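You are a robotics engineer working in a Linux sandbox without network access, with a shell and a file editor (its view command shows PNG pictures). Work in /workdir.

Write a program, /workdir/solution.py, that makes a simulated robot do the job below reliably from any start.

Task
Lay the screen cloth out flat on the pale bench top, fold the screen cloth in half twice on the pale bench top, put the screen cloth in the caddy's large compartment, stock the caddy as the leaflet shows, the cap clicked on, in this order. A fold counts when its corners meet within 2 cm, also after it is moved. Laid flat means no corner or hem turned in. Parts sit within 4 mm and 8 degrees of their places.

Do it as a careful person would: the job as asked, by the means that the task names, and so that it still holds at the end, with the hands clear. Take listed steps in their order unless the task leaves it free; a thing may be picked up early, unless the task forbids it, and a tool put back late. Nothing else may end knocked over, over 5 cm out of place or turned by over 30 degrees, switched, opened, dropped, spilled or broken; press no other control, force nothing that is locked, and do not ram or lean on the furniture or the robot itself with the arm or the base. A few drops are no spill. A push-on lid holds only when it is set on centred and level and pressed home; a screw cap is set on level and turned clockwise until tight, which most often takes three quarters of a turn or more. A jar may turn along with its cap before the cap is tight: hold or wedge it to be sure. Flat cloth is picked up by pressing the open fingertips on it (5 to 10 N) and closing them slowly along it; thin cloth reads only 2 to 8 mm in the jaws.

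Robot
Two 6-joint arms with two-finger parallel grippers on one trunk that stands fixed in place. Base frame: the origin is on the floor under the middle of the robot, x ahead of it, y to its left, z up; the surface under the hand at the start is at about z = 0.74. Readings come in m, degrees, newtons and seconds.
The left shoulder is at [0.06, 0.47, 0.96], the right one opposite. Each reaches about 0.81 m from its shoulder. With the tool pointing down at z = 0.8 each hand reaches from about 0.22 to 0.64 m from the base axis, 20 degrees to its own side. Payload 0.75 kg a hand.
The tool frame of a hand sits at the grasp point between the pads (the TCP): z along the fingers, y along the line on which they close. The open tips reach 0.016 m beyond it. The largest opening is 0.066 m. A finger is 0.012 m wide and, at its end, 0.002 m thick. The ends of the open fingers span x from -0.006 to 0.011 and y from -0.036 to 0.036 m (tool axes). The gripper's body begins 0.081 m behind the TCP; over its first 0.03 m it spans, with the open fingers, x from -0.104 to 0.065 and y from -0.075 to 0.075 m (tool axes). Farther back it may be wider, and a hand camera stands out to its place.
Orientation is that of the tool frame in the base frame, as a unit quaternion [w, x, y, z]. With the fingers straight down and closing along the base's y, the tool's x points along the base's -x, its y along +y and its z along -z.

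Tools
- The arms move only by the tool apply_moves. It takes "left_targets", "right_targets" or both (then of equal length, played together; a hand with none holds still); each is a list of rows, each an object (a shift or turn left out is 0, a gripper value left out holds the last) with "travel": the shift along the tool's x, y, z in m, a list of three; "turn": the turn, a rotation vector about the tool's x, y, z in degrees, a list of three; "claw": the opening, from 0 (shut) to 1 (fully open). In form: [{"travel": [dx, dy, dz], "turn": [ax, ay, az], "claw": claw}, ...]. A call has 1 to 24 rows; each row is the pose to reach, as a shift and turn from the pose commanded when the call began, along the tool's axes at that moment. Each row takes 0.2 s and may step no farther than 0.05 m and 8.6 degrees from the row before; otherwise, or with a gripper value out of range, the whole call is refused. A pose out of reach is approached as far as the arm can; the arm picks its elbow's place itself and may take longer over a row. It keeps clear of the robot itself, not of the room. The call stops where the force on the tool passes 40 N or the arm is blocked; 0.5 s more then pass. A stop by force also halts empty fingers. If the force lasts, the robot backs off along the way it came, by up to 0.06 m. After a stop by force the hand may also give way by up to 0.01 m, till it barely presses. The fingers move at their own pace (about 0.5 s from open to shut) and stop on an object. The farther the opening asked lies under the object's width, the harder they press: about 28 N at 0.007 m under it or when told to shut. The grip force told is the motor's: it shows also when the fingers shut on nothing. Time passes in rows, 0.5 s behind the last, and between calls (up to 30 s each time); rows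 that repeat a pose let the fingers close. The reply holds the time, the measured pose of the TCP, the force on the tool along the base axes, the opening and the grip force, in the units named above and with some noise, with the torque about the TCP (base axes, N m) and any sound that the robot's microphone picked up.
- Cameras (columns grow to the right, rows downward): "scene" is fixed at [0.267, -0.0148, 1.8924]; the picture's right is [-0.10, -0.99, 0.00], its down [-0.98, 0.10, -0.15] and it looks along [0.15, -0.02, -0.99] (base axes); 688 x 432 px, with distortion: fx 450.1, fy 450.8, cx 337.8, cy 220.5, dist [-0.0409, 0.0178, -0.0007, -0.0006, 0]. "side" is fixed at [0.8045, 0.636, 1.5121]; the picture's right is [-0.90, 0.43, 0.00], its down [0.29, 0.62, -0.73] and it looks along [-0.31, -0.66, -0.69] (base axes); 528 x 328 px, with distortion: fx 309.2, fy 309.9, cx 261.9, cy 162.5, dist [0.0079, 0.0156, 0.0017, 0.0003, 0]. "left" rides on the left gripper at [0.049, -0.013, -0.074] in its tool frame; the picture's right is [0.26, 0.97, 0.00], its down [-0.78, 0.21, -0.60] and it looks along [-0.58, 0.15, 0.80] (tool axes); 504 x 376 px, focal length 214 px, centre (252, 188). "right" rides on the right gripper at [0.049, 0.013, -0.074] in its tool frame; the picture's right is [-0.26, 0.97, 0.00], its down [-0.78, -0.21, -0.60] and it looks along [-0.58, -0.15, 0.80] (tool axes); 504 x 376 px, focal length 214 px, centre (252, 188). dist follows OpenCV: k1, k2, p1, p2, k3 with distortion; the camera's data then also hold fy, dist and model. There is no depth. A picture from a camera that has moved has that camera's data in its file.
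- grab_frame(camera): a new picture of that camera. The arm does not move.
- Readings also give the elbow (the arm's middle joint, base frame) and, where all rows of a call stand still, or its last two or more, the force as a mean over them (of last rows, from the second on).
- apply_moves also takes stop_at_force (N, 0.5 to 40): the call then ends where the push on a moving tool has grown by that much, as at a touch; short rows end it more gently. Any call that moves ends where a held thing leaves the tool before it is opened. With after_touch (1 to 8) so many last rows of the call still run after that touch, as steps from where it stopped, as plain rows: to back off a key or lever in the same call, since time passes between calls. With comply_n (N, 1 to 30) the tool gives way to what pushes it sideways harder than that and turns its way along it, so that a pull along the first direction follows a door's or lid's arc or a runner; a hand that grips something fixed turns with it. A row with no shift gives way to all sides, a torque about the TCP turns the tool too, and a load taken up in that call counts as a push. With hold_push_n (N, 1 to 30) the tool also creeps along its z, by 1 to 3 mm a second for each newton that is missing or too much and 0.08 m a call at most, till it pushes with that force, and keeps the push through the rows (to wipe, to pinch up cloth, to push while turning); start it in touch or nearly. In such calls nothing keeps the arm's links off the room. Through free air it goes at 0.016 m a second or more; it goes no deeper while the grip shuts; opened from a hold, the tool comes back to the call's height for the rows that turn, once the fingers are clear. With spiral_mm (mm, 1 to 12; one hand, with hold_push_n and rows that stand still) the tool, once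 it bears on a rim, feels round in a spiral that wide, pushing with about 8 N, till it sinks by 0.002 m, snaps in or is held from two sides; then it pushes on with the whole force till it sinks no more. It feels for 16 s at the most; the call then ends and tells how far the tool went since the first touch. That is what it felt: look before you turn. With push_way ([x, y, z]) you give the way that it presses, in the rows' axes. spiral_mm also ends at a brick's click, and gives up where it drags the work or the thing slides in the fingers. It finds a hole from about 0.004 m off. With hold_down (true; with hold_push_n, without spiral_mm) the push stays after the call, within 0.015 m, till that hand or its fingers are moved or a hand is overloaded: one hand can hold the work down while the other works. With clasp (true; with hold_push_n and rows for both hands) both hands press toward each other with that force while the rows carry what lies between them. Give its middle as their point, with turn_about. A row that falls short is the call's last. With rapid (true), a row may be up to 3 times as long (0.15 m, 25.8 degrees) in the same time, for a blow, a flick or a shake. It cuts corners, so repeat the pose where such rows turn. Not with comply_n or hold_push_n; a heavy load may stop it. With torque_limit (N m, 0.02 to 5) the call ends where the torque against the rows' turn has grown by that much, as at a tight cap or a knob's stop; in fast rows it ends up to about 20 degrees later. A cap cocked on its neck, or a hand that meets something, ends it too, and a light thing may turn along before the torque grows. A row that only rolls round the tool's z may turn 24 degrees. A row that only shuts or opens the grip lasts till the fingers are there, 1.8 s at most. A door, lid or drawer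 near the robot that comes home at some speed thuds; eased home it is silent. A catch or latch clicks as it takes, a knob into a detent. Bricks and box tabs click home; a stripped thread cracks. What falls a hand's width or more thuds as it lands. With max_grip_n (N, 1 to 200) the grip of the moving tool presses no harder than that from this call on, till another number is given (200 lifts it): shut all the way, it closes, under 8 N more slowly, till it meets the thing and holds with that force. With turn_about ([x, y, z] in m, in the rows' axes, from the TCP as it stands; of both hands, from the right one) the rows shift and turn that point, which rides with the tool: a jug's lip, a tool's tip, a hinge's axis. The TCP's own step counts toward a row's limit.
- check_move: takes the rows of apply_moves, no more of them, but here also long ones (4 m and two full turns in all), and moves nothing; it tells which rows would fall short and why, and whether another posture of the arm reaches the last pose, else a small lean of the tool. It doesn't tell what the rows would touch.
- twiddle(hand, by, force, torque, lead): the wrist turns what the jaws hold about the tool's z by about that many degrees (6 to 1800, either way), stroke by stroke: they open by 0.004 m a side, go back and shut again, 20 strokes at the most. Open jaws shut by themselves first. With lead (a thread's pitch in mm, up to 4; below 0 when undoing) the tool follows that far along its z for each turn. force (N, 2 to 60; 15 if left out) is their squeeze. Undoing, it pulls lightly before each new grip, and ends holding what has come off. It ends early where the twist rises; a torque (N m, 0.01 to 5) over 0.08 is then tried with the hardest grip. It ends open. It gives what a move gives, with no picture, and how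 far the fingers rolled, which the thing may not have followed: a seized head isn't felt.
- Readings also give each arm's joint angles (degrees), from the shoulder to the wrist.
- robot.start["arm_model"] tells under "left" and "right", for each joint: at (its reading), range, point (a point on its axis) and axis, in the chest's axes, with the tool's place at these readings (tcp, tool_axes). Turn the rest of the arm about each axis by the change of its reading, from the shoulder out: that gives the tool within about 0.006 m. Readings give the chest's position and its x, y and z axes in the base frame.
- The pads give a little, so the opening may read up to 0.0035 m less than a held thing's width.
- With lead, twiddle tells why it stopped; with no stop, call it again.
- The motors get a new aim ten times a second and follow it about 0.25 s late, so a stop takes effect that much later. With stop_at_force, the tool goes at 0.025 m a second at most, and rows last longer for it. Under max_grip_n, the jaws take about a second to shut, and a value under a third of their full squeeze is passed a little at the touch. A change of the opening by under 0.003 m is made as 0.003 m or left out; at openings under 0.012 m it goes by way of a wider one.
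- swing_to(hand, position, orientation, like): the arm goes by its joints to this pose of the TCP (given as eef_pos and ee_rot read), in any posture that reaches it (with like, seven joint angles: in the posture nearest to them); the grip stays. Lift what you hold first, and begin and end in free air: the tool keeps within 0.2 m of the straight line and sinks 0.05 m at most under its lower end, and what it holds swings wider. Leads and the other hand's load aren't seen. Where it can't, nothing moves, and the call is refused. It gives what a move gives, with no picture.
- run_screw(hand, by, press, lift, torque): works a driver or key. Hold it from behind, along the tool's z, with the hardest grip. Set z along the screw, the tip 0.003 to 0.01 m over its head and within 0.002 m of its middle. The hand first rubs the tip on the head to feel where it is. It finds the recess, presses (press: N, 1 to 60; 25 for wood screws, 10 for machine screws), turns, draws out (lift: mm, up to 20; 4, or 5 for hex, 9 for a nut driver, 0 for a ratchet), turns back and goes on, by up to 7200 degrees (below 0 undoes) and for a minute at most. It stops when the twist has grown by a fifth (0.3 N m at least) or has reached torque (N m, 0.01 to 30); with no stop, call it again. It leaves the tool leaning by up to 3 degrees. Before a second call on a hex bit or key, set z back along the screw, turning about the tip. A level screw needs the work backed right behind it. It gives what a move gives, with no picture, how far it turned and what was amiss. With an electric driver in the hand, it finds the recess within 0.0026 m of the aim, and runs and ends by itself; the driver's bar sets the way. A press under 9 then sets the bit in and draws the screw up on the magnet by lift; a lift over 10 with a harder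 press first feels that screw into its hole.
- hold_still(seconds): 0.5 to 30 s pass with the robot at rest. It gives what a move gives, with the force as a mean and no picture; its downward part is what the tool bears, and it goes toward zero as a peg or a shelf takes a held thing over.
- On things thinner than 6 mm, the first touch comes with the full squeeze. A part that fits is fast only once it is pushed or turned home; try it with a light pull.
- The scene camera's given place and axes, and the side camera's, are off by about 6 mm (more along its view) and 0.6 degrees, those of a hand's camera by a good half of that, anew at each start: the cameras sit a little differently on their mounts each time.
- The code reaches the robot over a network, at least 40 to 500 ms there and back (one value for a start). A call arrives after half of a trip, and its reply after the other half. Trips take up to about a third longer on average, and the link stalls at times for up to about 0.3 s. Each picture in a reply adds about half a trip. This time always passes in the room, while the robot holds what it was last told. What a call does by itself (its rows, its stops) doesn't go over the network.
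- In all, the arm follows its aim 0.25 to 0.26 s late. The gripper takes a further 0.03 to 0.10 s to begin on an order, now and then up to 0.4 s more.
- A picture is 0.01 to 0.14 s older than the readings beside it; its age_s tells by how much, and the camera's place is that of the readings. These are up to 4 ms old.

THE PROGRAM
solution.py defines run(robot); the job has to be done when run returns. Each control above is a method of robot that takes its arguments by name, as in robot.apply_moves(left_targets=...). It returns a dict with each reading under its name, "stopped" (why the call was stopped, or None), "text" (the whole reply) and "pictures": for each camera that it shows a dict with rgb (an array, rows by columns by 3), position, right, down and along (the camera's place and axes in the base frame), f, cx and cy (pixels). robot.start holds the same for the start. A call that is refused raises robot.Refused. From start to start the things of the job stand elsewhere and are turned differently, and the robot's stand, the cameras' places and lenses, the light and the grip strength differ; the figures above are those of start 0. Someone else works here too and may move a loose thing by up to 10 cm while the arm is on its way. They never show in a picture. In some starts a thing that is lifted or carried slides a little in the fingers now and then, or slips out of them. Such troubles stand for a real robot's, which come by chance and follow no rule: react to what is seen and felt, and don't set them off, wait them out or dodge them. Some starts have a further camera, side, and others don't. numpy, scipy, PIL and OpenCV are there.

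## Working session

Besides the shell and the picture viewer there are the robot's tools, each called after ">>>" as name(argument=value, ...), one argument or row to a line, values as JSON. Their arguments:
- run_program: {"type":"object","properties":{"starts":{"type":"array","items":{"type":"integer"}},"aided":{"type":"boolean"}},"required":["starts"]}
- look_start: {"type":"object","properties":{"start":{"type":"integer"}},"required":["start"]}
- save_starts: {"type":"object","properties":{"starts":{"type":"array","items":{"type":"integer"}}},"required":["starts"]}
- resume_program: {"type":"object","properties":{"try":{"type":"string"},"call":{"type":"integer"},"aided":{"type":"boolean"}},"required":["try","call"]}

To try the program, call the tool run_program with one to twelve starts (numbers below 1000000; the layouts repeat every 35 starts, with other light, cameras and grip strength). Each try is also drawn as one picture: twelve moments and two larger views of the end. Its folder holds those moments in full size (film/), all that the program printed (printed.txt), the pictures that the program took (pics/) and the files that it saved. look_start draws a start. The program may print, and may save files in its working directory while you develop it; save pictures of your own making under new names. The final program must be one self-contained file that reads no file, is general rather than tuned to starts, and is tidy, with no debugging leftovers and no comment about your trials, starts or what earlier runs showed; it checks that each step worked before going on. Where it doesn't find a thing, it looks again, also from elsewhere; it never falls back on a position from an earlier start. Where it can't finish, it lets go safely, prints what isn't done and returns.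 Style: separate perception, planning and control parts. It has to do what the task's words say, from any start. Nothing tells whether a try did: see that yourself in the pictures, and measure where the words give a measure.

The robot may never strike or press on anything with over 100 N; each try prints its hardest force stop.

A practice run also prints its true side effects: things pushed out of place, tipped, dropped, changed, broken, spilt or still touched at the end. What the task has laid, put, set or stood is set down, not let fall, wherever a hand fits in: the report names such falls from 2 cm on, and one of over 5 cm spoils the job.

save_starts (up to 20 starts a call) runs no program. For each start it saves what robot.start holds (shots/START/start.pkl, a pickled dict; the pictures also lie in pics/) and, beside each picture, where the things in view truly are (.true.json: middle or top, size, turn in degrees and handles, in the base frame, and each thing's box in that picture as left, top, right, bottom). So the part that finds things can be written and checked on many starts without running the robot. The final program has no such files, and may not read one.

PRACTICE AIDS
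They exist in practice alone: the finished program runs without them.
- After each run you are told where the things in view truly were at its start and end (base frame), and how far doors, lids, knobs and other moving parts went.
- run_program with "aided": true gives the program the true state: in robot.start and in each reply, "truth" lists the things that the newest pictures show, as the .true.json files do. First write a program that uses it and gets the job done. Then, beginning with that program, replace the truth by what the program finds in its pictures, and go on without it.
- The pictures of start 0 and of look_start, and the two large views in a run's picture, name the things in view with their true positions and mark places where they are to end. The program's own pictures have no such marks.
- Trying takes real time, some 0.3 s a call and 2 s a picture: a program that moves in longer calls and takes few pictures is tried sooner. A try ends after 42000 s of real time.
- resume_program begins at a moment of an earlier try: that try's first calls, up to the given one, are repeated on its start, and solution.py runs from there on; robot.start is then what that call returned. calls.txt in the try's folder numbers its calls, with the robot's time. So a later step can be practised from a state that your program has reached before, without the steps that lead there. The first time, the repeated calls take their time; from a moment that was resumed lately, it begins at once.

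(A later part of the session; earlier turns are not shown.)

```bash
cd /workdir/src; cat 50_control.py 60_setup.py; cat ../dev/dbg.py
```

```text
# ======================================================================================
# Control: soft arms that follow true poses
# ======================================================================================

ROW_TIME, ROWS_PER_CALL = 0.2, 24
ROW_SHIFT, ROW_TURN = 0.048, 8.2


def quaternion(axes):
    x, y, z, w = Rotation.from_matrix(axes).as_quat()
    return [float(w), float(x), float(y), float(z)]


def eased(count):
    """Shares of a way after each of count rows, with a soft start and stop."""
    t = np.arange(1, count + 1) / count
    return t - 0.6 * np.sin(2 * np.pi * t) / (2 * np.pi)


def rows_needed(start, goal, speed):
    turn = np.degrees(length(turn_vector(start.axes.T @ goal.axes)))
    return int(np.ceil(1.6 * max(length(goal.place - start.place) / (speed * ROW_TIME), turn / 7.0, 0.6)))


def straight(start, goal, speed=0.15, count=None):
    """Poses that take the fingertips along a straight line."""
    turn = turn_vector(start.axes.T @ goal.axes)
    return [Pose.with_tip(start.tip + t * (goal.tip - start.tip), start.axes @ turn_matrix(t * turn))
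            for t in eased(count or rows_needed(start, goal, speed))]


def around(side, start, goal, speed=0.2):
    """Poses that take the hand round its shoulder, never twisting the wrist past its stop."""
    def coordinates(pose):
        reach = pose.place - SHOULDER[side]
        axes = rot_z(-heading(reach)) @ pose.axes
        axis = np.cross(-UP, axes[:, 2])
        lean = unit(axis) * np.arctan2(length(axis), -axes[2, 2])
        twist = heading((turn_matrix(-lean) @ axes @ FINGERS_DOWN)[:, 0])
        return np.r_[heading(reach), length(reach[:2]), reach[2], twist, lean]

    def pose_at(c):
        return Pose(SHOULDER[side] + at_height(c[1] * direction(c[0]), c[2]),
                    rot_z(c[0]) @ turn_matrix(c[4:]) @ rot_z(c[3]) @ FINGERS_DOWN)

    first, change = coordinates(start), coordinates(goal) - coordinates(start)
    fine = [pose_at(first + t * change) for t in np.linspace(0, 1, 9)]
    count = int(np.ceil(sum(rows_needed(a, b, speed) - 0.5 for a, b in zip(fine, fine[1:]))))
    return [pose_at(first + t * change) for t in eased(count)]


class Arm:
    """One arm: its errors, where it was told to be, and where the motors say it is."""

    def __init__(self, side):
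        self.side, self.errors = side, ArmErrors(side)
        self.joints = self.command = self.aim = None
        self.way, self.trim = np.ones(6), np.zeros(6)
        self.width = self.opening = FULL_OPENING
        self.force = np.zeros(3)

    def update(self, reply):
        w, x, y, z = reply[self.side + "_ee_rot"]
        read = Pose(np.array(reply[self.side + "_eef_pos"]), Rotation.from_quat([x, y, z, w]).as_matrix())
        self.joints, self.width = inverse(self.side, read), reply[self.side + "_gripper_width"]
        self.force = np.array(reply.get(self.side + "_mean force", reply[self.side + "_contact_force"]))

    @property
    def pose(self):
        return self.errors.true_pose(self.joints)

    @property
    def goal(self):
        return self.errors.true_pose(self.aim)

    def lag(self):
        """By how much each joint stays off its command, from weight and from friction."""
        shoulder, elbow, wrist = gravity_levers(self.aim)
        sag = np.array([0, 3.0 * shoulder, 1.6 * elbow, 0, 1.2 * wrist, 0])
        friction = np.array([0.06, 0.17 + 1.7 * shoulder, 0.42, 0.08, 0.2, 0.15])
        return sag - friction * self.way + self.trim

    def command_for(self, pose):
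        """Take aim at a true pose and give the pose to command for it."""
        aim = self.errors.motor_angles(pose)
        self.way = np.clip(self.way + (aim - self.aim) / 0.04, -1, 1)
        self.aim = aim
        return forward(self.side, aim - self.lag())

    def lost_command(self):
        """After a stop, the commanded pose is the measured one."""
        self.aim, self.way = self.joints.copy(), np.zeros(6)
        self.command = forward(self.side, self.aim)


class Rig:
    """The robot: moves in true poses, and pictures with true camera poses."""

    def __init__(self, robot):
        self.robot, self.arms = robot, {side: Arm(side) for side in SIDES}
        self.scene_pose, self.reply = None, None
        self.take(robot.start)
        for arm in self.arms.values():
            arm.lost_command()

    def take(self, reply):
        self.reply = reply
        for arm in self.arms.values():
            arm.update(reply)
        return reply

    @property
    def errors(self):
        return {side: arm.errors for side, arm in self.arms.items()}

    def swing(self, side, pose):
        """Go to a pose through free air; this also makes the commanded pose known exactly."""
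        arm = self.arms[side]
        arm.trim = np.zeros(6)
        arm.command = arm.command_for(pose)
        reply = self.take(self.robot.swing_to(hand=side, position=arm.command.place.tolist(),
                                              orientation=quaternion(arm.command.axes)))
        if reply["stopped"]:
            arm.lost_command()

    def play(self, paths, openings=None, **options):
        """Follow a list of true poses with each hand named; openings gives widths, one or one a row."""
        openings = openings or {}
        count = max([len(path) for path in paths.values()] + [np.size(widths) for widths in openings.values()])
        padded = lambda items: list(items) + [items[-1]] * (count - len(items))
        sides = [side for side in SIDES if side in paths or side in openings]
        commands = {side: [self.arms[side].command_for(pose) for pose in padded(paths[side])] if side in paths
                    else [self.arms[side].command] * count for side in sides}
        widths = {side: padded(np.atleast_1d(openings[side])) for side in openings}
        steps, last = [], {side: self.arms[side].command for side in sides}
        for i in range(count):
            pieces = max(self.pieces(last[side], commands[side][i]) for side in sides)
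            for k in range(1, pieces + 1):
                steps.append({side: (self.between(last[side], commands[side][i], k / pieces),
                                     widths[side][i] if side in widths else None) for side in sides})
            last = {side: commands[side][i] for side in sides}
        size = int(np.ceil(len(steps) / np.ceil(len(steps) / ROWS_PER_CALL)))
        for first in range(0, len(steps), size):
            chunk = steps[first:first + size]
            rows = {side + "_targets": [self.row(self.arms[side], *step[side]) for step in chunk] for side in sides}
            reply = self.take(self.robot.apply_moves(**rows, **options))
            for side in sides:
                self.arms[side].command, width = chunk[-1][side]
                if width is not None:
                    self.arms[side].opening = width
                if reply["stopped"]:
                    self.arms[side].lost_command()
            if reply["stopped"]:
                break
        return reply

    @staticmethod
    def pieces(start, goal):
        turn = np.degrees(length(turn_vector(start.axes.T @ goal.axes)))
        return int(max(length(goal.place - start.place) / ROW_SHIFT, turn / ROW_TURN)) + 1

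    @staticmethod
    def between(start, goal, share):
        return Pose(start.place + share * (goal.place - start.place),
                    start.axes @ turn_matrix(share * turn_vector(start.axes.T @ goal.axes)))

    @staticmethod
    def row(arm, pose, width):
        row = {"travel": arm.command.local(pose.place).tolist(),
               "turn": np.degrees(turn_vector(arm.command.axes.T @ pose.axes)).tolist()}
        if width is not None:
            row["claw"] = float(np.clip(width / FULL_OPENING, 0, 1))
        return row

    def move(self, side, *poses, speed=0.15, opening=None, **options):
        """Go straight through the poses, one after the other."""
        stations = [self.arms[side].goal, *poses]
        path = [pose for a, b in zip(stations, stations[1:]) for pose in straight(a, b, speed)]
        return self.play({side: path}, None if opening is None else {side: opening}, **options)

    def glide(self, goals, speed=0.15, openings=None, **options):
        """Take each hand named straight to its goal, all in the same time."""
        count = max(rows_needed(self.arms[side].goal, goal, speed) for side, goal in goals.items())
        return self.play({side: straight(self.arms[side].goal, goal, count=count) for side, goal in goals.items()},
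                         openings, **options)

    def travel(self, goals, speed=0.25, openings=None):
        """Take each hand named round its shoulder to its goal, clear of the other arm."""
        paths = transit({side: arm.goal for side, arm in self.arms.items()}, goals, speed)
        if paths is None:
            for side in SIDES:
                self.play({side: around(side, self.arms[side].goal, stowed(side), speed)})
            paths = transit({side: arm.goal for side, arm in self.arms.items()}, goals, speed)
        if paths is None:
            raise Trouble("the arms are in each other's way")
        return self.play(paths, openings)

    def settle(self, side, tolerance=0.001, tries=3):
        """In free air, trim the command until the hand is at its goal."""
        arm = self.arms[side]
        for _ in range(tries):
            if length(arm.pose.tip - arm.goal.tip) < tolerance:
                break
            error = arm.aim - arm.joints
            turned = (error * arm.way < 0) & (abs(error) > 0.1)
            arm.trim -= np.where(turned, 0.0, error * (abs(error) > 0.03))
            arm.way = np.where(turned, np.sign(error), arm.way)
            self.play({side: [arm.goal] * 2})

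    def grip(self, openings, rows=3, **options):
        """Take the fingers of each hand named to a width, evenly over some rows."""
        widths = {side: np.linspace(self.arms[side].width, width, rows + 1)[1:] for side, width in openings.items()}
        return self.play({}, widths, **options)

    def look(self, camera, frames=1):
        pictures = [self.robot.grab_frame(camera=camera)["pictures"][camera] for _ in range(frames)]
        view = View({**pictures[-1], "rgb": np.mean([picture["rgb"] for picture in pictures], axis=0, dtype=np.float32)})
        if camera in SIDES:
            axes = view.pose.axes @ CAMERA_AXES[camera].T
            view.joints = inverse(camera, Pose(view.pose.place - axes @ CAMERA_PLACE[camera], axes))
            view.pose = self.arms[camera].errors.camera_pose(view.joints)
        elif self.scene_pose is not None:
            view.pose = self.scene_pose
        return view


# ======================================================================================
# The job: getting ready
# ======================================================================================

SURVEY_POSES = {        # azimuth, reach, height, lean, twist
    "left": [(58, 0.42, 0.97, 0, -20), (48, 0.54, 0.95, 0, 30), (45, 0.62, 0.94, 25, -30), (35, 0.48, 0.94, -10, -60),
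             (20, 0.42, 0.94, 0, 60), (25, 0.32, 0.95, 10, 0), (60, 0.56, 0.94, 20, -70), (38, 0.46, 0.98, -15, 70)],
    "right": [(50, 0.40, 0.97, 0, -20), (48, 0.54, 0.95, 0, 30), (45, 0.62, 0.94, 25, -30), (28, 0.52, 0.92, -10, -50),
              (10, 0.50, 0.92, 0, 60), (25, 0.32, 0.92, 10, 0), (30, 0.56, 0.90, 15, -70), (35, 0.44, 0.96, -15, 70)]}


def get_ready(rig):
    """Clear the scene camera's view and calibrate the cameras and arms on the bench top."""
    for side in SIDES:
        here = rig.arms[side].pose
        rig.swing(side, Pose(at_height(here.place, max(here.place[2], 1.0)), hand_axes(0)))
    rig.travel({side: stowed(side) for side in SIDES}, openings={side: FULL_OPENING for side in SIDES})
    scene, views = rig.look("scene", 3), {side: [] for side in SIDES}
    given = scene.pose
    for attempt in range(2):
        for side in SIDES:
            for azimuth, reach, z, lean, twist in SURVEY_POSES[side]:
                rig.travel({side: polar_pose(side, azimuth - 6 * attempt, reach - 0.04 * attempt, z, lean, twist)})
                views[side].append(rig.look(side))
            rig.travel({side: stowed(side)})
        scene.pose, errors = given, {side: ArmErrors(side) for side in SIDES}
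        misfit = calibrate(scene, views, errors)
        if misfit < 6:
            rig.scene_pose = scene.pose
            for side in SIDES:
                rig.arms[side].errors = errors[side]
            return scene
    raise Trouble("the cameras could not be calibrated on the bench top")
import pickle, time, os
np.set_printoptions(precision=4, suppress=True, linewidth=200)
def thing(rig,name):
    for t in rig.reply.get('truth',[]):
        if t['name']==name: return t
def state(rig):
    return dict(scene=(rig.scene_pose.place,rig.scene_pose.axes),arms={s:dict(e=a.errors.values,cmd=(a.command.place,a.command.axes),aim=a.aim,way=a.way,trim=a.trim,opening=a.opening) for s,a in rig.arms.items()})
def save_state(rig,name='state.pkl'): pickle.dump(state(rig),open(name,'wb'))
def load_state(rig,name):
    d=pickle.load(open(name,'rb')); rig.scene_pose=Pose(*d['scene'])
    for s,a in rig.arms.items():
        v=d['arms'][s]; a.errors.values=v['e']; a.command=Pose(*v['cmd']); a.aim=v['aim']; a.way=v['way']; a.trim=v['trim']; a.opening=v['opening']
def say(rig,tag,side):
    a=rig.arms[side]; c=thing(rig,'screen cloth') or {}
    print(tag,'t',rig.reply['t'],'real %.0f'%(time.time()-T0),'tip',a.pose.tip,'err',(a.pose.tip-a.goal.tip)*1000,'w',a.width,'F',a.force,rig.reply['stopped'] or '',rig.reply['text'][-200:] if 'short' in rig.reply['text'] else '',c.get('own_corners',''),c.get('lies_open',''))
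T0=time.time()
from PIL import Image
NP=[0]
def snap(rig,tag,cams=('scene','side')):
    for c in cams:
        r=rig.robot.grab_frame(camera=c); p=r['pictures'][c]
        Image.fromarray(p['rgb']).save('s%02d_%s_%s.png'%(NP[0],tag,c))
    NP[0]+=1
class Counted:
    def __init__(s,robot,base=0): s._r=robot; s.n=base; s.start=robot.start; s.Refused=robot.Refused
    def __getattr__(s,k):
        f=getattr(s._r,k)
        def g(**kw):
            s.n+=1
            r=f(**kw); L=r['text'].split('\n'); i=[j for j,l in enumerate(L) if l.startswith('chest axes')]
            note=[l for l in L[i[0]+1:] if not l.startswith('stops so far')] if i else []
            if note: print('NOTE call',s.n,k,' | '.join(note)[:400])
            return r
        return g
def begin(robot,path=None):
    if path is None: return Rig(Counted(robot))
    rig=Rig(Counted(robot)); load_state(rig,'/workdir/runs/'+path); rig.robot.n=pickle.load(open('/workdir/runs/'+path,'rb')).get('n',43); return rig
def checkpoint(rig,name,**extra):
    rig.take(rig.robot.hold_still(seconds=0.5))
    pickle.dump({**state(rig),'n':rig.robot.n,**extra},open(name+'.pkl','wb')); print('CHECKPOINT',name,'call',rig.robot.n,'t',rig.reply['t'])
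def top_view(view,marks=(),lo=(0.2,-0.6),hi=(0.75,0.5),cell=0.0015,outline=None):
    g=Grid(np.array(lo),np.array(hi),cell); im=np.clip(cv2.remap(view.rgb.astype(np.float32),g.pixels(view),None,cv2.INTER_CUBIC),0,255).astype(np.uint8)
    if outline is not None: cv2.polylines(im,[(g.index(outline.points)[:,::-1]*16).astype(np.int32)],True,(0,0,255),1,cv2.LINE_AA,4)
    for k,m in enumerate(marks):
        p=tuple(int(v) for v in g.index(np.array(m))[::-1]); cv2.circle(im,p,3,(255,0,0),1); cv2.putText(im,str(k),(p[0]+4,p[1]-4),0,.4,(255,0,0),1)
    return im
def top(rig,tag,view=None,extra=(),**kw):
    view=view or rig.look('scene'); c=thing(rig,'screen cloth') or {}
    Image.fromarray(top_view(view,list(c.get('own_corners',[]))+list(extra),**kw)).save('s%02d_%s_top.png'%(NP[0],tag)); NP[0]+=1
    return view
```

```bash
cd /workdir/dev; cat x.py; echo ------; cat e14.py; echo -----; cat e19.py; echo ----; cat show.py util.py; cat ../src/21_calibration.py
```

```text
def radial(side,xy): return heading(np.asarray(xy)[:2]-SHOULDER[side][:2])
def P(xy,z,axes): return Pose.with_tip(at_height(xy,z),axes)
def both(rig,goals,speed=0.15,openings=None,**kw):
    n=max(rows_needed(rig.arms[s].goal,g,speed) for s,g in goals.items())
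    return rig.play({s:straight(rig.arms[s].goal,g,count=n) for s,g in goals.items()},openings,**kw)
def home(rig,sides=SIDES):
    both(rig,{s:Pose(at_height(rig.arms[s].goal.place,max(0.93,rig.arms[s].goal.place[2])),rig.arms[s].goal.axes) for s in sides},speed=0.2)
    rig.travel({s:stowed(s) for s in sides},speed=0.3)
def carry(rig,side,name,to,h=0.05,lean=0):
    t=thing(rig,name); xy=np.array(t['centre'][:2]); z0=t['foot_top_z'][0]
    a,b=hand_axes(radial(side,xy),lean),hand_axes(radial(side,to),lean)
    rig.travel({side:Pose(at_height(xy,0.93),a)},openings={side:0.066})
    rig.move(side,Pose(at_height(xy,z0+h),a)); rig.grip({side:0},rows=1,max_grip_n=12); say(rig,'grip',side)
    rig.move(side,Pose(at_height(xy,0.93),a)); say(rig,'lifted',side); print(thing(rig,name))
    rig.travel({side:Pose(at_height(to,0.93),b)}); rig.move(side,Pose(at_height(to,0.74+h+0.0),b),speed=0.1); say(rig,'set',side)
    rig.grip({side:0.066},rows=1,max_grip_n=200); rig.move(side,Pose(at_height(to,0.93),b)); print(thing(rig,name))
def gap(rig): return length(rig.arms['left'].pose.tip-rig.arms['right'].pose.tip)
def spread(rig,sides,opening=0.04,press=0.002,rows=8):
    g={s:rig.arms[s].goal for s in sides}; g={s:P(p.tip,0.74-press,p.axes) for s,p in g.items()}
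    both(rig,g,speed=0.05)
    rig.play({s:[p.shifted([0,0,0.0002*(k%2)]) for k in range(rows+2)] for s,p in g.items()},{s:np.linspace(0,opening,rows+1)[1:] for s in sides})
    [say(rig,'spread',s) for s in sides]
def zoom(rig,tag,side=True):
    v=rig.look('scene',2); o=see_cloth(v); m=o.middle
    top(rig,tag,v,lo=m-0.19,hi=m+0.19,cell=0.0008); print('area',o.area,thing(rig,'screen cloth'))
    if side:
        w=View(rig.robot.grab_frame(camera='side')['pictures']['side']); c=w.project(at_height(m,0.74)).astype(int)
        Image.fromarray(cv2.resize(w.rgb[max(0,c[1]-60):c[1]+60,max(0,c[0]-75):c[0]+75],None,fx=4,fy=4,interpolation=cv2.INTER_CUBIC)).save('s%02d_%s_side.png'%(NP[0]-1,tag))
    return o
def solids0(): return [Solid(np.array([0.5,-0.435]),0.776,0,(0.14,0.106)),Solid(np.array([0.33,0.18]),0.758,0,(0.04,0.125)),Solid(np.array([0.33,0.185]),0.856,0.012),Solid(np.array([0.348,0.106]),0.834,0.014)]
def do_pinch(rig,grips,press=0.004,rows=8,pics=None,lift=0.035):
    rig.travel({s:g.above(0.16) for s,g in grips.items()},openings={s:g.opening for s,g in grips.items()})
    rig.glide({s:g.above(0.015) for s,g in grips.items()},0.2)
    paths={s:[g.above(h) for h in np.linspace(0.015,-press,5)[1:]]+[g.above(-press+0.0002*(k%2)) for k in range(rows+5)] for s,g in grips.items()}
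    rig.play(paths,{s:np.r_[[g.opening]*6,np.linspace(g.opening,0,rows+1)[1:]] for s,g in grips.items()})
    for s in grips: say(rig,'shut',s)
    rig.glide({s:g.above(lift) for s,g in grips.items()},0.1)
    print('WIDTH',{s:rig.arms[s].width for s in grips})
    if pics: snap(rig,pics,list(grips))
    return all(rig.arms[s].width>0.0006 for s in grips)
def corners(rig): return np.array(thing(rig,'screen cloth')['own_corners'])
def fold_keys(a,b,height=0.11,n=8,end=0.752):
    """a,b: bar keys"""
    out=[]
    for t in np.linspace(0,1,n+1):
        k=a+(b-a)*(1-np.cos(np.pi*t))/2*0.5+(b-a)*t*0.5; k[2]=0.765+(end-0.765)*t+height*np.sin(np.pi*t); out.append(k)
    return out
def fold1(rig,si,di,tag,over=0.0,inset=0.024,along=0.013,perp=False,end=0.752,opening=0.035,out=0.0):
    C=corners(rig)[:,:2]; src,dst=C[si],C[di]
    S=solids0(); u=unit(src[1]-src[0]); n=unit(dst.mean(0)-src.mean(0))
    spots=[Spot(src[0]+along*u+inset*n,heading(u)+90*perp,40,opening),Spot(src[1]-along*u+inset*n,heading(u)+90*perp,40,opening)]
    def path(grips,dst):
        k,tw=bar_between(grips); e=np.r_[dst.mean(0)+(over-inset)*n,0.75,heading(dst[1]-dst[0]),k[4]+out]
        return bar_paths(rig.errors,filled_in(fold_keys(k,e,end=end)),tw)
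    for grips in pinch_pairs(rig.errors,spots,S):
        if paths_clear(path(grips,dst),S): break
    else: print('no plan'); return
    print({s:(g.yaw,g.cost) for s,g in grips.items()})
    if not do_pinch(rig,grips,lift=0.025,pics=tag+'up'): return
    p=path(grips,corners(rig)[di,:2])
    rig.play({s:q[:len(q)//2] for s,q in p.items()}); snap(rig,tag+'mid',['side','left'])
    rig.play({s:q[len(q)//2:] for s,q in p.items()}); say(rig,'over','left'); snap(rig,tag+'over',SIDES)
    checkpoint(rig,tag+'over')
    rig.grip({s:0.04 for s in SIDES},rows=1); say(rig,'open','left'); home(rig); zoom(rig,tag); checkpoint(rig,tag)
def report(rig,tag):
    C=corners(rig); print(tag,'corners',C.tolist(),'gaps',np.round(1000*length(C[:,None]-C[None])[np.triu_indices(4,1)]).tolist())
def leanx(pose,deg,way):
    """lean the fingers towards heading way about the tip"""
    return Pose.with_tip(pose.tip,rot_z(way)@rot_y(-deg)@rot_z(-way)@pose.axes)
def cs(rig): return np.round(corners(rig)*1000).astype(int).tolist()
def test_pinch(rig,side,xy,ridge,opening=0.035,press=0.004,rows=8,push=None,lift=0.04,tag='p',lean=0):
    g=pinches(rig.errors[side],Spot(np.array(xy),ridge,0,opening),solids0())[0]
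    if lean: g.pose=Pose.with_tip(g.pose.tip,hand_axes(g.yaw,lean))
    c0=corners(rig)
    rig.travel({side:g.above(0.06)},openings={side:opening})
    rig.move(side,g.above(0.012),g.above(-press if push is None else 0),speed=0.1)
    p=-press if push is None else 0
    kw={} if push is None else dict(hold_push_n=push)
    rig.play({side:[g.above(p+0.0002*(k%2)) for k in range(rows+8)]},{side:np.r_[[opening]*5,np.linspace(opening,0,rows+1)[1:]]},**kw)
    a=rig.arms[side]; w0=a.width; F=a.force; z=a.pose.tip[2]; c1=corners(rig)
    if push: a.lost_command()
    rig.move(side,g.above(lift),speed=0.1); rig.take(rig.robot.hold_still(seconds=0.5))
    print(tag,side,xy,'ridge',ridge,'op',opening,'press',press,push,'| w',w0,a.width,'F',F,'z %.4f'%z,'moved',np.round(1000*(c1-c0)[:,:2]).astype(int).tolist(),'zs',np.round(1000*corners(rig)[:,2]-740).tolist())
    snap(rig,tag,[side])
    rig.move(side,g.above(0.0),speed=0.1)
    rig.play({side:[g.above(-0.002+0.0002*(k%2)) for k in range(8)]},{side:np.linspace(0,opening,7)[1:]})
    rig.move(side,g.above(0.06),speed=0.15)
def wall_pinch(rig,side,hem,inward,inside=0.055,opening=0.066,tilt=5,share=1.0,press=0.004,rows=10,lift=0.05,tag='w',back=True):
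    """hem: point on hem; inward: heading. share=1: inner finger stays put"""
    n=direction(inward); hem=np.array(hem); r=radial(side,hem)
    yaw=r+wrap(inward+90-r,180)
    def pose(w,z):
        inner=hem+n*(inside-(1-share)*(opening-w)/2); outer=inner-n*w*np.cos(np.radians(tilt))
        p=Pose.with_tip(at_height((inner+outer)/2,z+w/2*np.sin(np.radians(tilt))),leaning(side,hem,yaw,LEAN[side]))
        return leanx(p,tilt,inward)
    c0=corners(rig)
    rig.travel({side:pose(opening,0.80)},openings={side:opening})
    rig.move(side,pose(opening,0.752),pose(opening,0.74-press),speed=0.1); say(rig,'down',side); snap(rig,tag+'0',[side])
    ws=np.linspace(opening,0,rows+1)[1:]
    rig.play({side:[pose(w,0.74-press) for w in ws[:rows//2]]},{side:ws[:rows//2]}); snap(rig,tag+'1',[side])
    rig.play({side:[pose(w,0.74-press) for w in ws[rows//2:]]+[pose(0,0.74-press+0.0002*(k%2)) for k in range(3)]},{side:ws[rows//2:]})
    a=rig.arms[side]; w0=a.width; F=a.force; z=a.pose.tip[2]; c1=corners(rig)
    rig.move(side,pose(0,0.74+lift),speed=0.1); rig.take(rig.robot.hold_still(seconds=0.5))
    print(tag,side,'| w',w0,a.width,'F',F,'z %.4f'%z,'moved',np.round(1000*(c1-c0)[:,:2]).astype(int).tolist(),'zs',np.round(1000*corners(rig)[:,2]-740).tolist())
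    snap(rig,tag+'2',[side])
    if back:
        rig.move(side,pose(0,0.742),speed=0.1)
        rig.play({side:[pose(w,0.738) for w in ws[::-1]]},{side:ws[::-1]})
        rig.move(side,pose(opening,0.80),speed=0.15)
LEAN={'left':0,'right':0}; STEP_UP=0.003
class Wall:
    def __init__(s,side,hem,inward,inside=0.042,opening=0.052,tilt=10,lean=0):
        s.side,s.inward,s.inside,s.opening,s.tilt,s.lean=side,inward,inside,opening,tilt,lean
        s.n=direction(inward); s.inner=np.array(hem)+s.n*inside; r=radial(side,hem); s.yaw=r+wrap(inward+90-r,180)
    def pose(s,inner,z,w=0,turn=0,tilt=None):
        t=s.tilt if tilt is None else tilt; n=direction(s.inward+turn)
        return leanx(Pose.with_tip(at_height(np.array(inner)-n*w/2*np.cos(np.radians(t)),z+w/2*np.sin(np.radians(t))),hand_axes(s.yaw+turn,s.lean)),t,s.inward+turn)
    def take(s,rig,rows=10,z0=0.74,press=0.004):
        side=s.side
        rig.travel({side:s.pose(s.inner,0.82,s.opening)},openings={side:s.opening})
        rig.move(side,s.pose(s.inner,z0+0.012,s.opening),s.pose(s.inner,z0-press,s.opening),speed=0.1)
        ws=np.linspace(s.opening,0,rows+1)[1:]
        rig.play({side:[s.pose(s.inner,z0-press,w) for w in ws]+[s.pose(s.inner,z0-press+0.0002*(k%2)) for k in range(3)]},{side:ws}); say(rig,'shut',side)
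    def go(s,rig,keys):
        """keys x,y,z,turn,tilt"""
        rig.play({s.side:[s.pose(r[:2],r[2],0,r[3],r[4]) for r in filled_in(keys)]})
def bar_fixed(rig,rows,poses):
    """rigid carry of both hands: rows x,y,z,heading,span"""
    L,R=poses['left'],poses['right']; h0=heading(R.tip-L.tip); out={}
    for s,p in poses.items():
        out[s]=[Pose.with_tip(at_height(r[:2]+MIRROR[s]*r[4]/2*direction(r[3]),r[2]),rot_z(r[3]-h0)@p.axes) for r in np.array(rows)]
    print('reach',{s:round(min(reach_left(rig.errors[s],p) for p in out[s]),1) for s in out},'apart %.3f'%paths_apart(out))
    return out
def fold2(rig,O,M,tilt=20,lean=40,inside=0.04,tag='q'):
    u=unit(M-O); h=heading(u)
    w=Wall('right',M,h+180,inside=inside,opening=inside+0.01,tilt=tilt)
    po=Pose.with_tip(at_height(O+0.016*u,0.74),hand_axes(h,lean)); up=lambda z:po.shifted(UP*z)
    print('apart',arms_apart({'left':po,'right':w.pose(w.inner,0.74)}),reach_left(rig.errors['left'],po))
    w.take(rig)
    rig.travel({'left':up(0.08).shifted(at_height(-0.03*u,0))},openings={'left':0.04}); rig.move('left',up(0.025),up(-0.004),speed=0.1)
    rig.play({'left':[up(-0.004+0.0002*(k%2)) for k in range(11)]},{'left':np.linspace(0.04,0,9)[1:]}); say(rig,'shut','left')
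    poses={s:rig.arms[s].goal for s in SIDES}; m=(poses['left'].tip+poses['right'].tip)/2; d=length(poses['left'].tip-poses['right'].tip); h=heading(poses['right'].tip-poses['left'].tip)
    x,y=m[:2]
    rig.play(bar_fixed(rig,filled_in([(x,y,0.74,h,d),(x,y,0.88,h,d),(0.50,y,0.92,h,d)]),poses)); report(rig,'hang'); snap(rig,'hang',['side'])
    rig.play(bar_fixed(rig,filled_in([(0.50,y,0.92,h,d),(0.50,y,0.89,h,d),(0.43,y,0.81,h,d),(0.38,y,0.77,h,d),(0.35,y,0.755,h,d)]),poses)); report(rig,'laid'); snap(rig,'laid',SIDES)
    checkpoint(rig,tag+'laid')
    rig.grip({s:0.03 for s in SIDES},rows=1); report(rig,'open')
    rig.glide({s:rig.arms[s].goal.shifted(-0.06*rig.arms[s].goal.axes[:,2]) for s in SIDES},0.1)
    home(rig); zoom(rig,tag); report(rig,tag); checkpoint(rig,tag)
def wall_pair(rig,hems,inward,S,**kw):
    opts={}
    for s in SIDES:
        opts[s]=[]
        for flip in (0,180):
            for lean in range(-40,45,5):
                w=Wall(s,hems[s],inward,lean=lean,**kw); r=radial(s,hems[s]); w.yaw=r+wrap(w.yaw+flip-r)
                p=w.pose(w.inner,0.74,w.opening); far=w.pose(w.inner+0.2*w.n,0.85,0,0,0)
                if min(reach_left(rig.errors[s],q) for q in (p,far,w.pose(w.inner,1.02,0,0,0)))>1 and clearance(hand_balls(p,w.opening),S)>0.004 and hand_balls(p,w.opening)[32:,2].min()-0.02>0.755: opts[s].append((abs(lean),w,p))
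    for a,b in sorted(itertools.product(opts['left'],opts['right']),key=lambda q:q[0][0]**2+q[1][0]**2):
        if arms_apart({'left':a[2],'right':b[2]})>0.04:
            print('wall pair',[(round(q[1].yaw),q[1].lean) for q in (a,b)]); return {'left':a[1],'right':b[1]}
def wall_take(rig,W,rows=10,press=0.004):
    rig.travel({s:w.pose(w.inner,0.88,w.opening).shifted([0,-0.03*MIRROR[s],0]) for s,w in W.items()},openings={s:w.opening for s,w in W.items()})
    rig.glide({s:w.pose(w.inner,0.755,w.opening) for s,w in W.items()},0.15)
    o=W['left'].opening; ws=np.r_[[o]*5,np.linspace(o,0,rows+1)[1:],0,0,0]; zs=np.r_[np.linspace(0.755,0.74-press,5)[1:],0.74-press+0.0002*(np.arange(rows+4)%2)]
    rig.play({s:[w.pose(w.inner,z,v,0,min(w.tilt,np.degrees(np.arcsin(STEP_UP/max(v,0.01))))) for z,v in zip(zs,ws)] for s,w in W.items()},{s:ws for s in W})
    for s in W: say(rig,'shut',s)
def wall_go(rig,W,keys):
    """keys: dx,dy,z,turn,tilt about the pair's middle"""
    m=np.mean([w.inner for w in W.values()],0)
    rig.play({s:[w.pose(r[:2]+rot_z(r[3])[:2,:2]@(w.inner-m),r[2],0,r[3],r[4]) for r in filled_in(keys)] for s,w in W.items()})
def frame(o):
    (cx,cy),(w,h),ang=cv2.minAreaRect((o.points*1000).astype(np.float32)); return np.array([cx,cy])/1000,max(w,h)/1000,min(w,h)/1000,wrap(ang if w>h else ang+90,180)
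def zfold(rig,o,S,tag='q'):
    m,L,Wd,a=frame(o); u,v=direction(a),direction(a+90); print('frame',m,L,Wd,a)
    W=wall_pair(rig,{'left':m-u*L/2+v*(Wd/2-0.024),'right':m-u*L/2-v*(Wd/2-0.035)},a,S,inside=0.05,opening=0.058,tilt=8)
    wall_take(rig,W,rows=12,press=0.004); x,y=np.mean([w.inner for w in W.values()],0); t=-a
    wall_go(rig,W,[(x,y,0.74,0,8),(x,y,0.785,0,8)]); report(rig,'up'); snap(rig,'up',['right'])
    wall_go(rig,W,[(x,y,0.785,0,8),(x+0.05,y,0.93,t,0),(x+0.02,y,1.02,t,0),(0.28,y,1.02,t,0)]); rig.take(rig.robot.hold_still(seconds=0.5)); report(rig,'hang'); snap(rig,'hang',['side'])
    wall_go(rig,W,[(0.28,y,1.02,t,0),(0.29,y,0.995,t,0),(0.36,y,0.97,t,0),(0.52,y,0.825,t,0)]); report(rig,'laid'); top(rig,'laid',lo=(0.2,-0.3),hi=(0.65,0.2),cell=0.001)
    checkpoint(rig,tag+'laid',W={s:vars(w) for s,w in W.items()},t=t,y=y)
    C=corners(rig); e=C[np.argsort(C[:,2])[:2]].mean(0); tx,ty=e[0]+0.042,y
    wall_go(rig,W,[(0.52,y,0.825,t,0),(tx+0.10,y,0.84,t,0),(tx+0.05,y,0.81,t,0),(tx+0.01,y,0.77,t,0),(tx,y,0.752,t,0)]); report(rig,'over'); snap(rig,'over',['left','right'])
    checkpoint(rig,tag+'over',W={s:vars(w) for s,w in W.items()},t=t,y=y,tx=tx)
    ws=np.linspace(0,0.058,9)[1:]; m=np.array([x,y])
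    rig.play({s:[w.pose(np.array([tx,y])+rot_z(t)[:2,:2]@(w.inner-m),0.744,q,t,0) for q in np.r_[0,0,ws]] for s,w in W.items()},{s:np.r_[0,0,ws] for s in W}); report(rig,'open')
    rig.glide({s:rig.arms[s].goal.shifted([0,-0.03*MIRROR[s],0.12]) for s in SIDES},0.1)
    home(rig); zoom(rig,tag); report(rig,tag); checkpoint(rig,tag)
def shut(rig,side,pose,opening=0.04,press=0.002,rows=8,h=0.02):
    up=lambda z:pose.shifted(UP*z)
    rig.play({side:[up(z) for z in np.linspace(h,-press,6)[1:]]+[up(-press+0.0002*(k%2)) for k in range(rows+5)]},{side:np.r_[[opening]*7,np.linspace(opening,0,rows+1)[1:]]}); say(rig,'shut',side)
def hfold(rig,o,tag='q',lean=30):
    m,L,Wd,a=frame(o); u=direction(a-90); O,M=m-u*Wd/2,m+u*Wd/2; h=a-90
    la,ra=hand_axes(h+180,-lean),hand_axes(h,-lean); u3=at_height(u,0)
< truncated lines 195-259 >
...=0.03); report(rig,'shut')
    go=lambda keys: rig.play({s:[P(r[:2],r[2],leaning(s,r[:2],r[3],0)@rot_y(r[4])) for r in filled_in(keys)]})
    x,y=po.tip[:2]; print(np.abs(leaning(s,O,h,0)@rot_y(30)-po.axes).max(),np.abs(leaning(s,O,h,0)@rot_y(-30)-po.axes).max())
    k=30 if np.abs(leaning(s,O,h,0)@rot_y(30)-po.axes).max()<0.01 else -30
    go([(x,y,0.74,h,k),(x,y-0.01,0.80,h,k),(x,y-0.03,0.88,h,k/2),(x-0.05,y-0.03,0.96,h,0),(0.29,y-0.03,0.96,h,0)]); rig.take(rig.robot.hold_still(seconds=0.5)); report(rig,'hang')
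    v=View(rig.robot.grab_frame(camera='side')['pictures']['side']); c=v.project(np.array([0.29,y-0.03,0.86])).astype(int)
    Image.fromarray(cv2.resize(v.rgb[max(0,c[1]-50):c[1]+50,max(0,c[0]-60):c[0]+60],None,fx=4,fy=4,interpolation=cv2.INTER_CUBIC)).save('s00_hang.png'); NP[0]+=1; snap(rig,'hang',['left'])
    checkpoint(rig,'hang',y=y,h=h,k=k)
    z=0.96-(corners(rig)[:,2].min()-0.741); print('touch at',z)
    go([(0.29,y-0.03,0.96,h,0),(0.30,y-0.03,z+0.008,h,0),(0.36,y-0.03,z-0.012,h,0),(0.51,y-0.01,0.77,h,k*0.6),(0.53,y-0.01,0.757,h,k*0.7)]); report(rig,'laid'); snap(rig,'laid',['left'])
    rig.grip({s:0.03},rows=1); home(rig,[s]); zoom(rig,'q'); report(rig,'q'); checkpoint(rig,'q')
----
import sys,glob,os
from util import *
# usage: show.py run pattern cols scale
d=sys.argv[1]
if d=='last': d=sorted(glob.glob('/workdir/runs/*'))[-1]
else: d='/workdir/runs/'+d
fs=sorted(sum([glob.glob(d+'/'+p) for p in sys.argv[2].split(',')],[]))
cols=int(sys.argv[3]) if len(sys.argv)>3 else 4; w=int(sys.argv[4]) if len(sys.argv)>4 else 480
ims=[np.array(Image.open(f).convert('RGB')) for f in fs]
ims=[cv2.resize(i,None,fx=w/i.shape[1],fy=w/i.shape[1],interpolation=cv2.INTER_AREA if w<i.shape[1] else cv2.INTER_CUBIC) for i in ims]
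sheet(ims,cols,'a',[os.path.basename(f)[:-4] for f in fs])
import pickle, json, numpy as np, cv2
from PIL import Image
def load(s):
    return pickle.load(open(f'/workdir/shots/{s}/start.pkl','rb'))
def truth(s):
    out={}
    import glob
    for f in sorted(glob.glob(f'/workdir/shots/{s}/pics/*.true.json')):
        for t in json.load(open(f))['things']:
            out.setdefault(t['name'],t)
    for t in json.load(open(f'/workdir/shots/{s}/pics/000_scene.true.json'))['things']:
        out[t['name']]=t
    return out
def sheet(ims,cols,name,labels=None):
    h=max(i.shape[0] for i in ims); w=max(i.shape[1] for i in ims)
    rows=(len(ims)+cols-1)//cols
    S=np.zeros((rows*h,cols*w,3),np.uint8)
    for k,i in enumerate(ims):
        i=i.copy()
        if i.ndim==2: i=np.dstack([i]*3)
        if labels: cv2.putText(i,str(labels[k]),(4,18),0,0.6,(255,0,255),2)
        S[k//cols*h:k//cols*h+i.shape[0],k%cols*w:k%cols*w+i.shape[1]]=i
    Image.fromarray(S).save(f'/workdir/view/{name}.png')
def proj(p,X):
    X=np.atleast_2d(np.asarray(X,float))
    R=np.array([p['right'],p['down'],p['along']]); c=(X-np.array(p['position']))@R.T
    x=c[:,0]/c[:,2]; y=c[:,1]/c[:,2]
    if 'dist' in p:
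        k1,k2,p1,p2,k3=p['dist']; r2=x*x+y*y; k=1+k1*r2+k2*r2*r2+k3*r2**3
        x,y=x*k+2*p1*x*y+p2*(r2+2*x*x), y*k+p1*(r2+2*y*y)+2*p2*x*y
    uv=np.c_[p['f']*x+p['cx'],p.get('fy',p['f'])*y+p['cy']]
    uv[c[:,2]<0.02]=np.nan
    return uv
def drawpoly(im,p,P,s=1,col=(255,0,0),closed=True):
    P=np.asarray(P,float)
    n=len(P)
    for i in range(n if closed else n-1):
        Q=P[i]+np.linspace(0,1,30)[:,None]*(P[(i+1)%n]-P[i])
        uv=(proj(p,Q)+0.5)*s-0.5
        for a,b in zip(uv[:-1],uv[1:]):
            if np.isfinite(a).all() and np.isfinite(b).all() and abs(a).max()<5000 and abs(b).max()<5000:
                cv2.line(im,tuple((a*16).astype(int)),tuple((b*16).astype(int)),col,1,cv2.LINE_AA,4)
def rect(c,sx,sy,z,yaw=0):
    a=np.radians(yaw); R=np.array([[np.cos(a),-np.sin(a)],[np.sin(a),np.cos(a)]])
    return np.array([list(np.array(c[:2])+R@[i*sx/2,j*sy/2])+[z] for i,j in [(1,1),(1,-1),(-1,-1),(-1,1)]])
def ortho(p,x0=0.2,x1=0.8,y0=-0.6,y1=0.5,res=0.0015,z=0.74,img=None):
    xs=np.arange(x1,x0,-res); ys=np.arange(y1,y0,-res)
    X,Y=np.meshgrid(xs,ys,indexing='ij')
    uv=proj(p,np.c_[X.ravel(),Y.ravel(),np.full(X.size,z)]).reshape(*X.shape,2)
    uv=np.nan_to_num(uv,nan=-100).astype(np.float32)
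    return cv2.remap(p['rgb'] if img is None else img,uv[...,0],uv[...,1],cv2.INTER_CUBIC)


# ======================================================================================
# Perception: calibration of the arms and cameras on the grain of the bench top
# ======================================================================================

def finger_outline():
    """Points on the outline of the open fingertips in tool axes, and points just beyond them."""
    points, beyond = [], []
    for sign in (-1, 1):
        back, front = np.array([-0.0011, sign * 0.033, 0.0148]), np.array([0.0087, sign * 0.033, 0.0148])
        edges = [(back, front - back, np.linspace(0.2, 0.8, 5)),
                 (back, np.array([0.18, 0, 1]), -np.linspace(0.002, 0.02, 8)),
                 (front + [0, sign * 0.0021, 0], np.array([0.21, sign * 0.41, -1]), np.linspace(0.002, 0.02, 8))]
        for origin, way, steps in edges:
            points += [origin + step * way for step in steps]
            beyond += [origin + step * way - sign * 1e-4 * unit(way) for step in steps]
    return np.array(points), np.array(beyond)


def see_fingers(side, views):
    """The edge pixels and normals of the open fingertips in a hand's pictures."""
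    grey = blur(np.percentile([view.rgb.mean(2) for view in views], 75, axis=0), 0.8)
    points, beyond = finger_outline()
    shift = np.zeros(3)
    project = lambda places, move: views[0].project(places, Pose(CAMERA_PLACE[side] + move, CAMERA_AXES[side]))
    for reach in (20, 12, 6, 3):
        pixels = project(points, shift)
        normals = normals_of(pixels, project(beyond, shift))
        edges, strength = find_edges(grey, pixels, normals, reach)
        good = strength > 3
        misfit = lambda move: np.r_[((project(points, move) - edges) * normals).sum(1)[good], move / 0.01]
        shift = least_squares(misfit, shift, loss="soft_l1", f_scale=reach / 6, x_scale=0.001).x
    return points[good], edges[good], normals[good]


class GrainMap:
    """The wood grain as the scene camera sees it, for telling where a hand's camera is."""
    CELL = 0.002
    BANDS = ((2.0, 10.0), (1.0, 6.0))

    def __init__(self, scene):
        self.origin = scene.pose.place
        self.grid = Grid(np.array([0.1, -0.9]), np.array([0.96, 0.66]), self.CELL)
        shade, self.valid = self.from_above(scene, self.grid, scene.pose)
        self.grain = {band: self.band_pass(shade, self.valid, (0.8 * band[0], band[1])) for band in self.BANDS}

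    @staticmethod
    def from_above(view, grid, pose):
        if "grain" not in view.cache:
            view.cache["grain"] = (blur(np.log(view.rgb.astype(np.float32).sum(2) + 10), 0.6),
                                   shrink(wood_mask(view), 2).astype(np.float32))
        pixels = grid.pixels(view, pose=pose)
        return remap(view.cache["grain"][0], pixels), remap(view.cache["grain"][1], pixels) > 0.99

    @staticmethod
    def band_pass(shade, valid, band):
        weight = valid.astype(np.float32)
        fine, wide = (blur(shade * weight, sigma) / (blur(weight, sigma) + 1e-6) for sigma in band)
        return np.clip(fine - wide, -0.05, 0.05) * weight

    def window(self, pose, radius):
        """The part of the map round what a hand's camera looks at."""
        middle = self.grid.index(pose.place + 0.08 * pose.axes[:, 2])
        low = np.clip(middle - radius / self.CELL, 0, np.array(self.grid.shape) - 40).astype(int)
        high = np.clip(middle + radius / self.CELL, low + 40, self.grid.shape).astype(int)
        return Grid(self.grid.place(high - 1), self.grid.place(low), self.CELL), np.s_[low[0]:high[0], low[1]:high[1]]

    def search(self, view, pose):
        """The camera poses, up to about ten degrees from the given one, that fit the grain best."""
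        grid, part = self.window(pose, 0.3)
        halve = lambda layer: cv2.resize(layer.astype(np.float32), None, fx=0.5, fy=0.5, interpolation=cv2.INTER_AREA)
        margin, found = 14, []
        grain = cv2.copyMakeBorder(halve(self.grain[self.BANDS[0]][part]), *[margin] * 4, cv2.BORDER_CONSTANT)
        for turn in itertools.product((-4.5, 0, 4.5), (-4.5, 0, 4.5), np.arange(-10.5, 11, 3.5)):
            turn = np.radians(turn)
            guess = Pose(pose.place - 0.1 * np.cross(UP, turn), turn_matrix(turn) @ pose.axes)
            shade, valid = self.from_above(view, grid, guess)
            patch = halve(self.band_pass(shade, valid, self.BANDS[0]))
            energy = (patch ** 2).sum() * np.maximum(cv2.matchTemplate(grain ** 2, halve(valid), cv2.TM_CCORR), 0)
            match = cv2.matchTemplate(grain, patch, cv2.TM_CCORR) / np.sqrt(energy + 1e-6)
            best = np.array(np.unravel_index(match.argmax(), match.shape)) - margin
            found.append((match.max(), guess.shifted(at_height(-2 * self.CELL * best, 0))))
        return [guess for _, guess in sorted(found, key=lambda item: -item[0])[:3]]

    def register(self, view, pose, bands=BANDS):
        """Refine a camera's pose on the grain. None if too little of the bench is in view."""
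        grid, part = self.window(pose, 0.36)
        prior, first, result = np.diag([0.02 ** -2] * 3 + [0.1 ** -2] * 3), pose, None
        for band in bands:
            grain = self.grain[band][part]
            slopes = -np.dstack(np.gradient(grain)) / self.CELL
            for _ in range(7):
                shade, valid = self.from_above(view, grid, pose)
                valid &= self.valid[part]
                used = shrink(valid, 2)
                if used.sum() < 2500:
                    return None
                known, seen = grain[used], self.band_pass(shade, valid, band)[used]
                error = seen * np.sqrt((known @ known) / (seen @ seen + 1e-12)) - known
                places = np.c_[grid.xy[used], np.full(len(known), BENCH_Z)]
                noise = 1.5 * np.median(abs(error)) + 1e-6
                weight = 1 / (noise ** 2 + error ** 2 / 4) / (8 * np.pi * band[0] ** 2)
                weight /= 1 + (length(places - pose.place) / 0.35) ** 4
                jacobian = self.sensitivity(slopes[used], places - pose.place)
                weighted = jacobian.T * weight
                hessian = weighted @ jacobian + prior
                step = 1.5 * np.linalg.solve(hessian, weighted @ error - prior @ pose_difference(pose, first))
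                pose = pose_moved(pose, step)
                if length(step[:3]) < 1e-4 and length(step[3:]) < 4e-4:
                    break
            by_scene = np.linalg.solve(hessian, weighted @ self.sensitivity(slopes[used], places - self.origin))
            match = (known @ seen) / np.sqrt((known @ known) * (seen @ seen) + 1e-12)
            result = Fix(view, pose, np.linalg.inv(hessian), by_scene, match)
        return result

    @staticmethod
    def sensitivity(slopes, rays):
        """How the grain seen along the rays changes as their camera shifts and turns."""
        by_shift = np.c_[slopes, -(slopes * rays[:, :2]).sum(1) / rays[:, 2]]
        return np.c_[by_shift, np.cross(rays, by_shift)]


@dataclass
class Fix:
    """Where a hand's camera was for one picture, as told by the grain."""
    view: View
    pose: Pose
    covariance: np.ndarray
    by_scene: np.ndarray          # how the pose depends on the scene camera's
    match: float


def pose_difference(pose, other):
    return np.r_[pose.place - other.place, turn_vector(pose.axes @ other.axes.T)]


def pose_moved(pose, step):
    return Pose(pose.place + step[:3], turn_matrix(step[3:]) @ pose.axes)


def fit_errors(errors, fixes, fingers, scene_offset):
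    """Fit the arms' errors in place; return the scene camera's correction and the misfit of each fix."""
    floor = np.diag([0.0004] * 3 + [0.0008] * 3) ** 2
    whiten = {side: [np.linalg.inv(np.linalg.cholesky(fix.covariance + floor)) for fix in fixes[side]] for side in fixes}
    scene_spread, count = np.array([0.007, 0.007, 0.012, 0.011, 0.011, 0.011]), len(ArmErrors.SPREAD)

    def arm_misfits(side, values, scene_step):
        arm = ArmErrors(side, values)
        return [w @ (pose_difference(fix.pose, arm.camera_pose(fix.view.joints)) + fix.by_scene @ scene_step)
                for fix, w in zip(fixes[side], whiten[side])]

    def misfit(x):
        parts = [(scene_offset + x[:6]) / scene_spread]
        for side, values in zip(fixes, x[6:].reshape(-1, count)):
            points, edges, normals = fingers[side]
            seen = fixes[side][0].view.project(points, ArmErrors(side, values).camera_on_hand())
            parts += arm_misfits(side, values, x[:6]) + [((seen - edges) * normals).sum(1) / 0.7, values / ArmErrors.SPREAD]
        return np.concatenate(parts)

    start = np.concatenate([np.zeros(6)] + [errors[side].values for side in fixes])
    scale = np.concatenate([scene_spread] + [ArmErrors.SPREAD] * len(fixes))
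    x = least_squares(misfit, start, loss="soft_l1", f_scale=2.0, x_scale=scale, max_nfev=12).x
    for side, values in zip(fixes, x[6:].reshape(-1, count)):
        errors[side].values = values
    return x[:6], {side: length(np.array(arm_misfits(side, errors[side].values, x[:6]))) for side in fixes}


def calibrate(scene, views, errors):
    """Correct the scene view's pose and the arms' errors from the hands' views; return the worst arm's misfit."""
    given, grain = scene.pose, GrainMap(scene)
    fingers = {side: see_fingers(side, views[side]) for side in SIDES}
    trusted = lambda fix: fix is not None and fix.match > 0.55
    for side in SIDES:
        fixes = []
        for view in views[side]:
            guess = errors[side].camera_pose(view.joints)
            guesses = grain.search(view, guess) if len(fixes) < 3 else [guess]
            tries = [fix for fix in (grain.register(view, pose) for pose in guesses) if trusted(fix)]
            if tries:
                fixes.append(max(tries, key=lambda fix: fix.match))
                if len(fixes) <= 3:
                    fit_errors(errors, {side: fixes}, fingers, np.zeros(6))
        if len(fixes) < 4:
            return np.inf
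        views = {**views, side: fixes}
    fixes = views
    for round_number in range(2):
        step, misfits = fit_errors(errors, fixes, fingers, pose_difference(scene.pose, given))
        scene.pose = pose_moved(scene.pose, step)
        if round_number == 0:
            grain = GrainMap(scene)
            again = lambda side, fix: grain.register(fix.view, errors[side].camera_pose(fix.view.joints), grain.BANDS[1:])
            fixes = {side: [new for new in (again(side, fix) for fix in fixes[side]) if trusted(new)] for side in SIDES}
            if min(len(found) for found in fixes.values()) < 4:
                return np.inf
    return max(np.median(values) for values in misfits.values())
```

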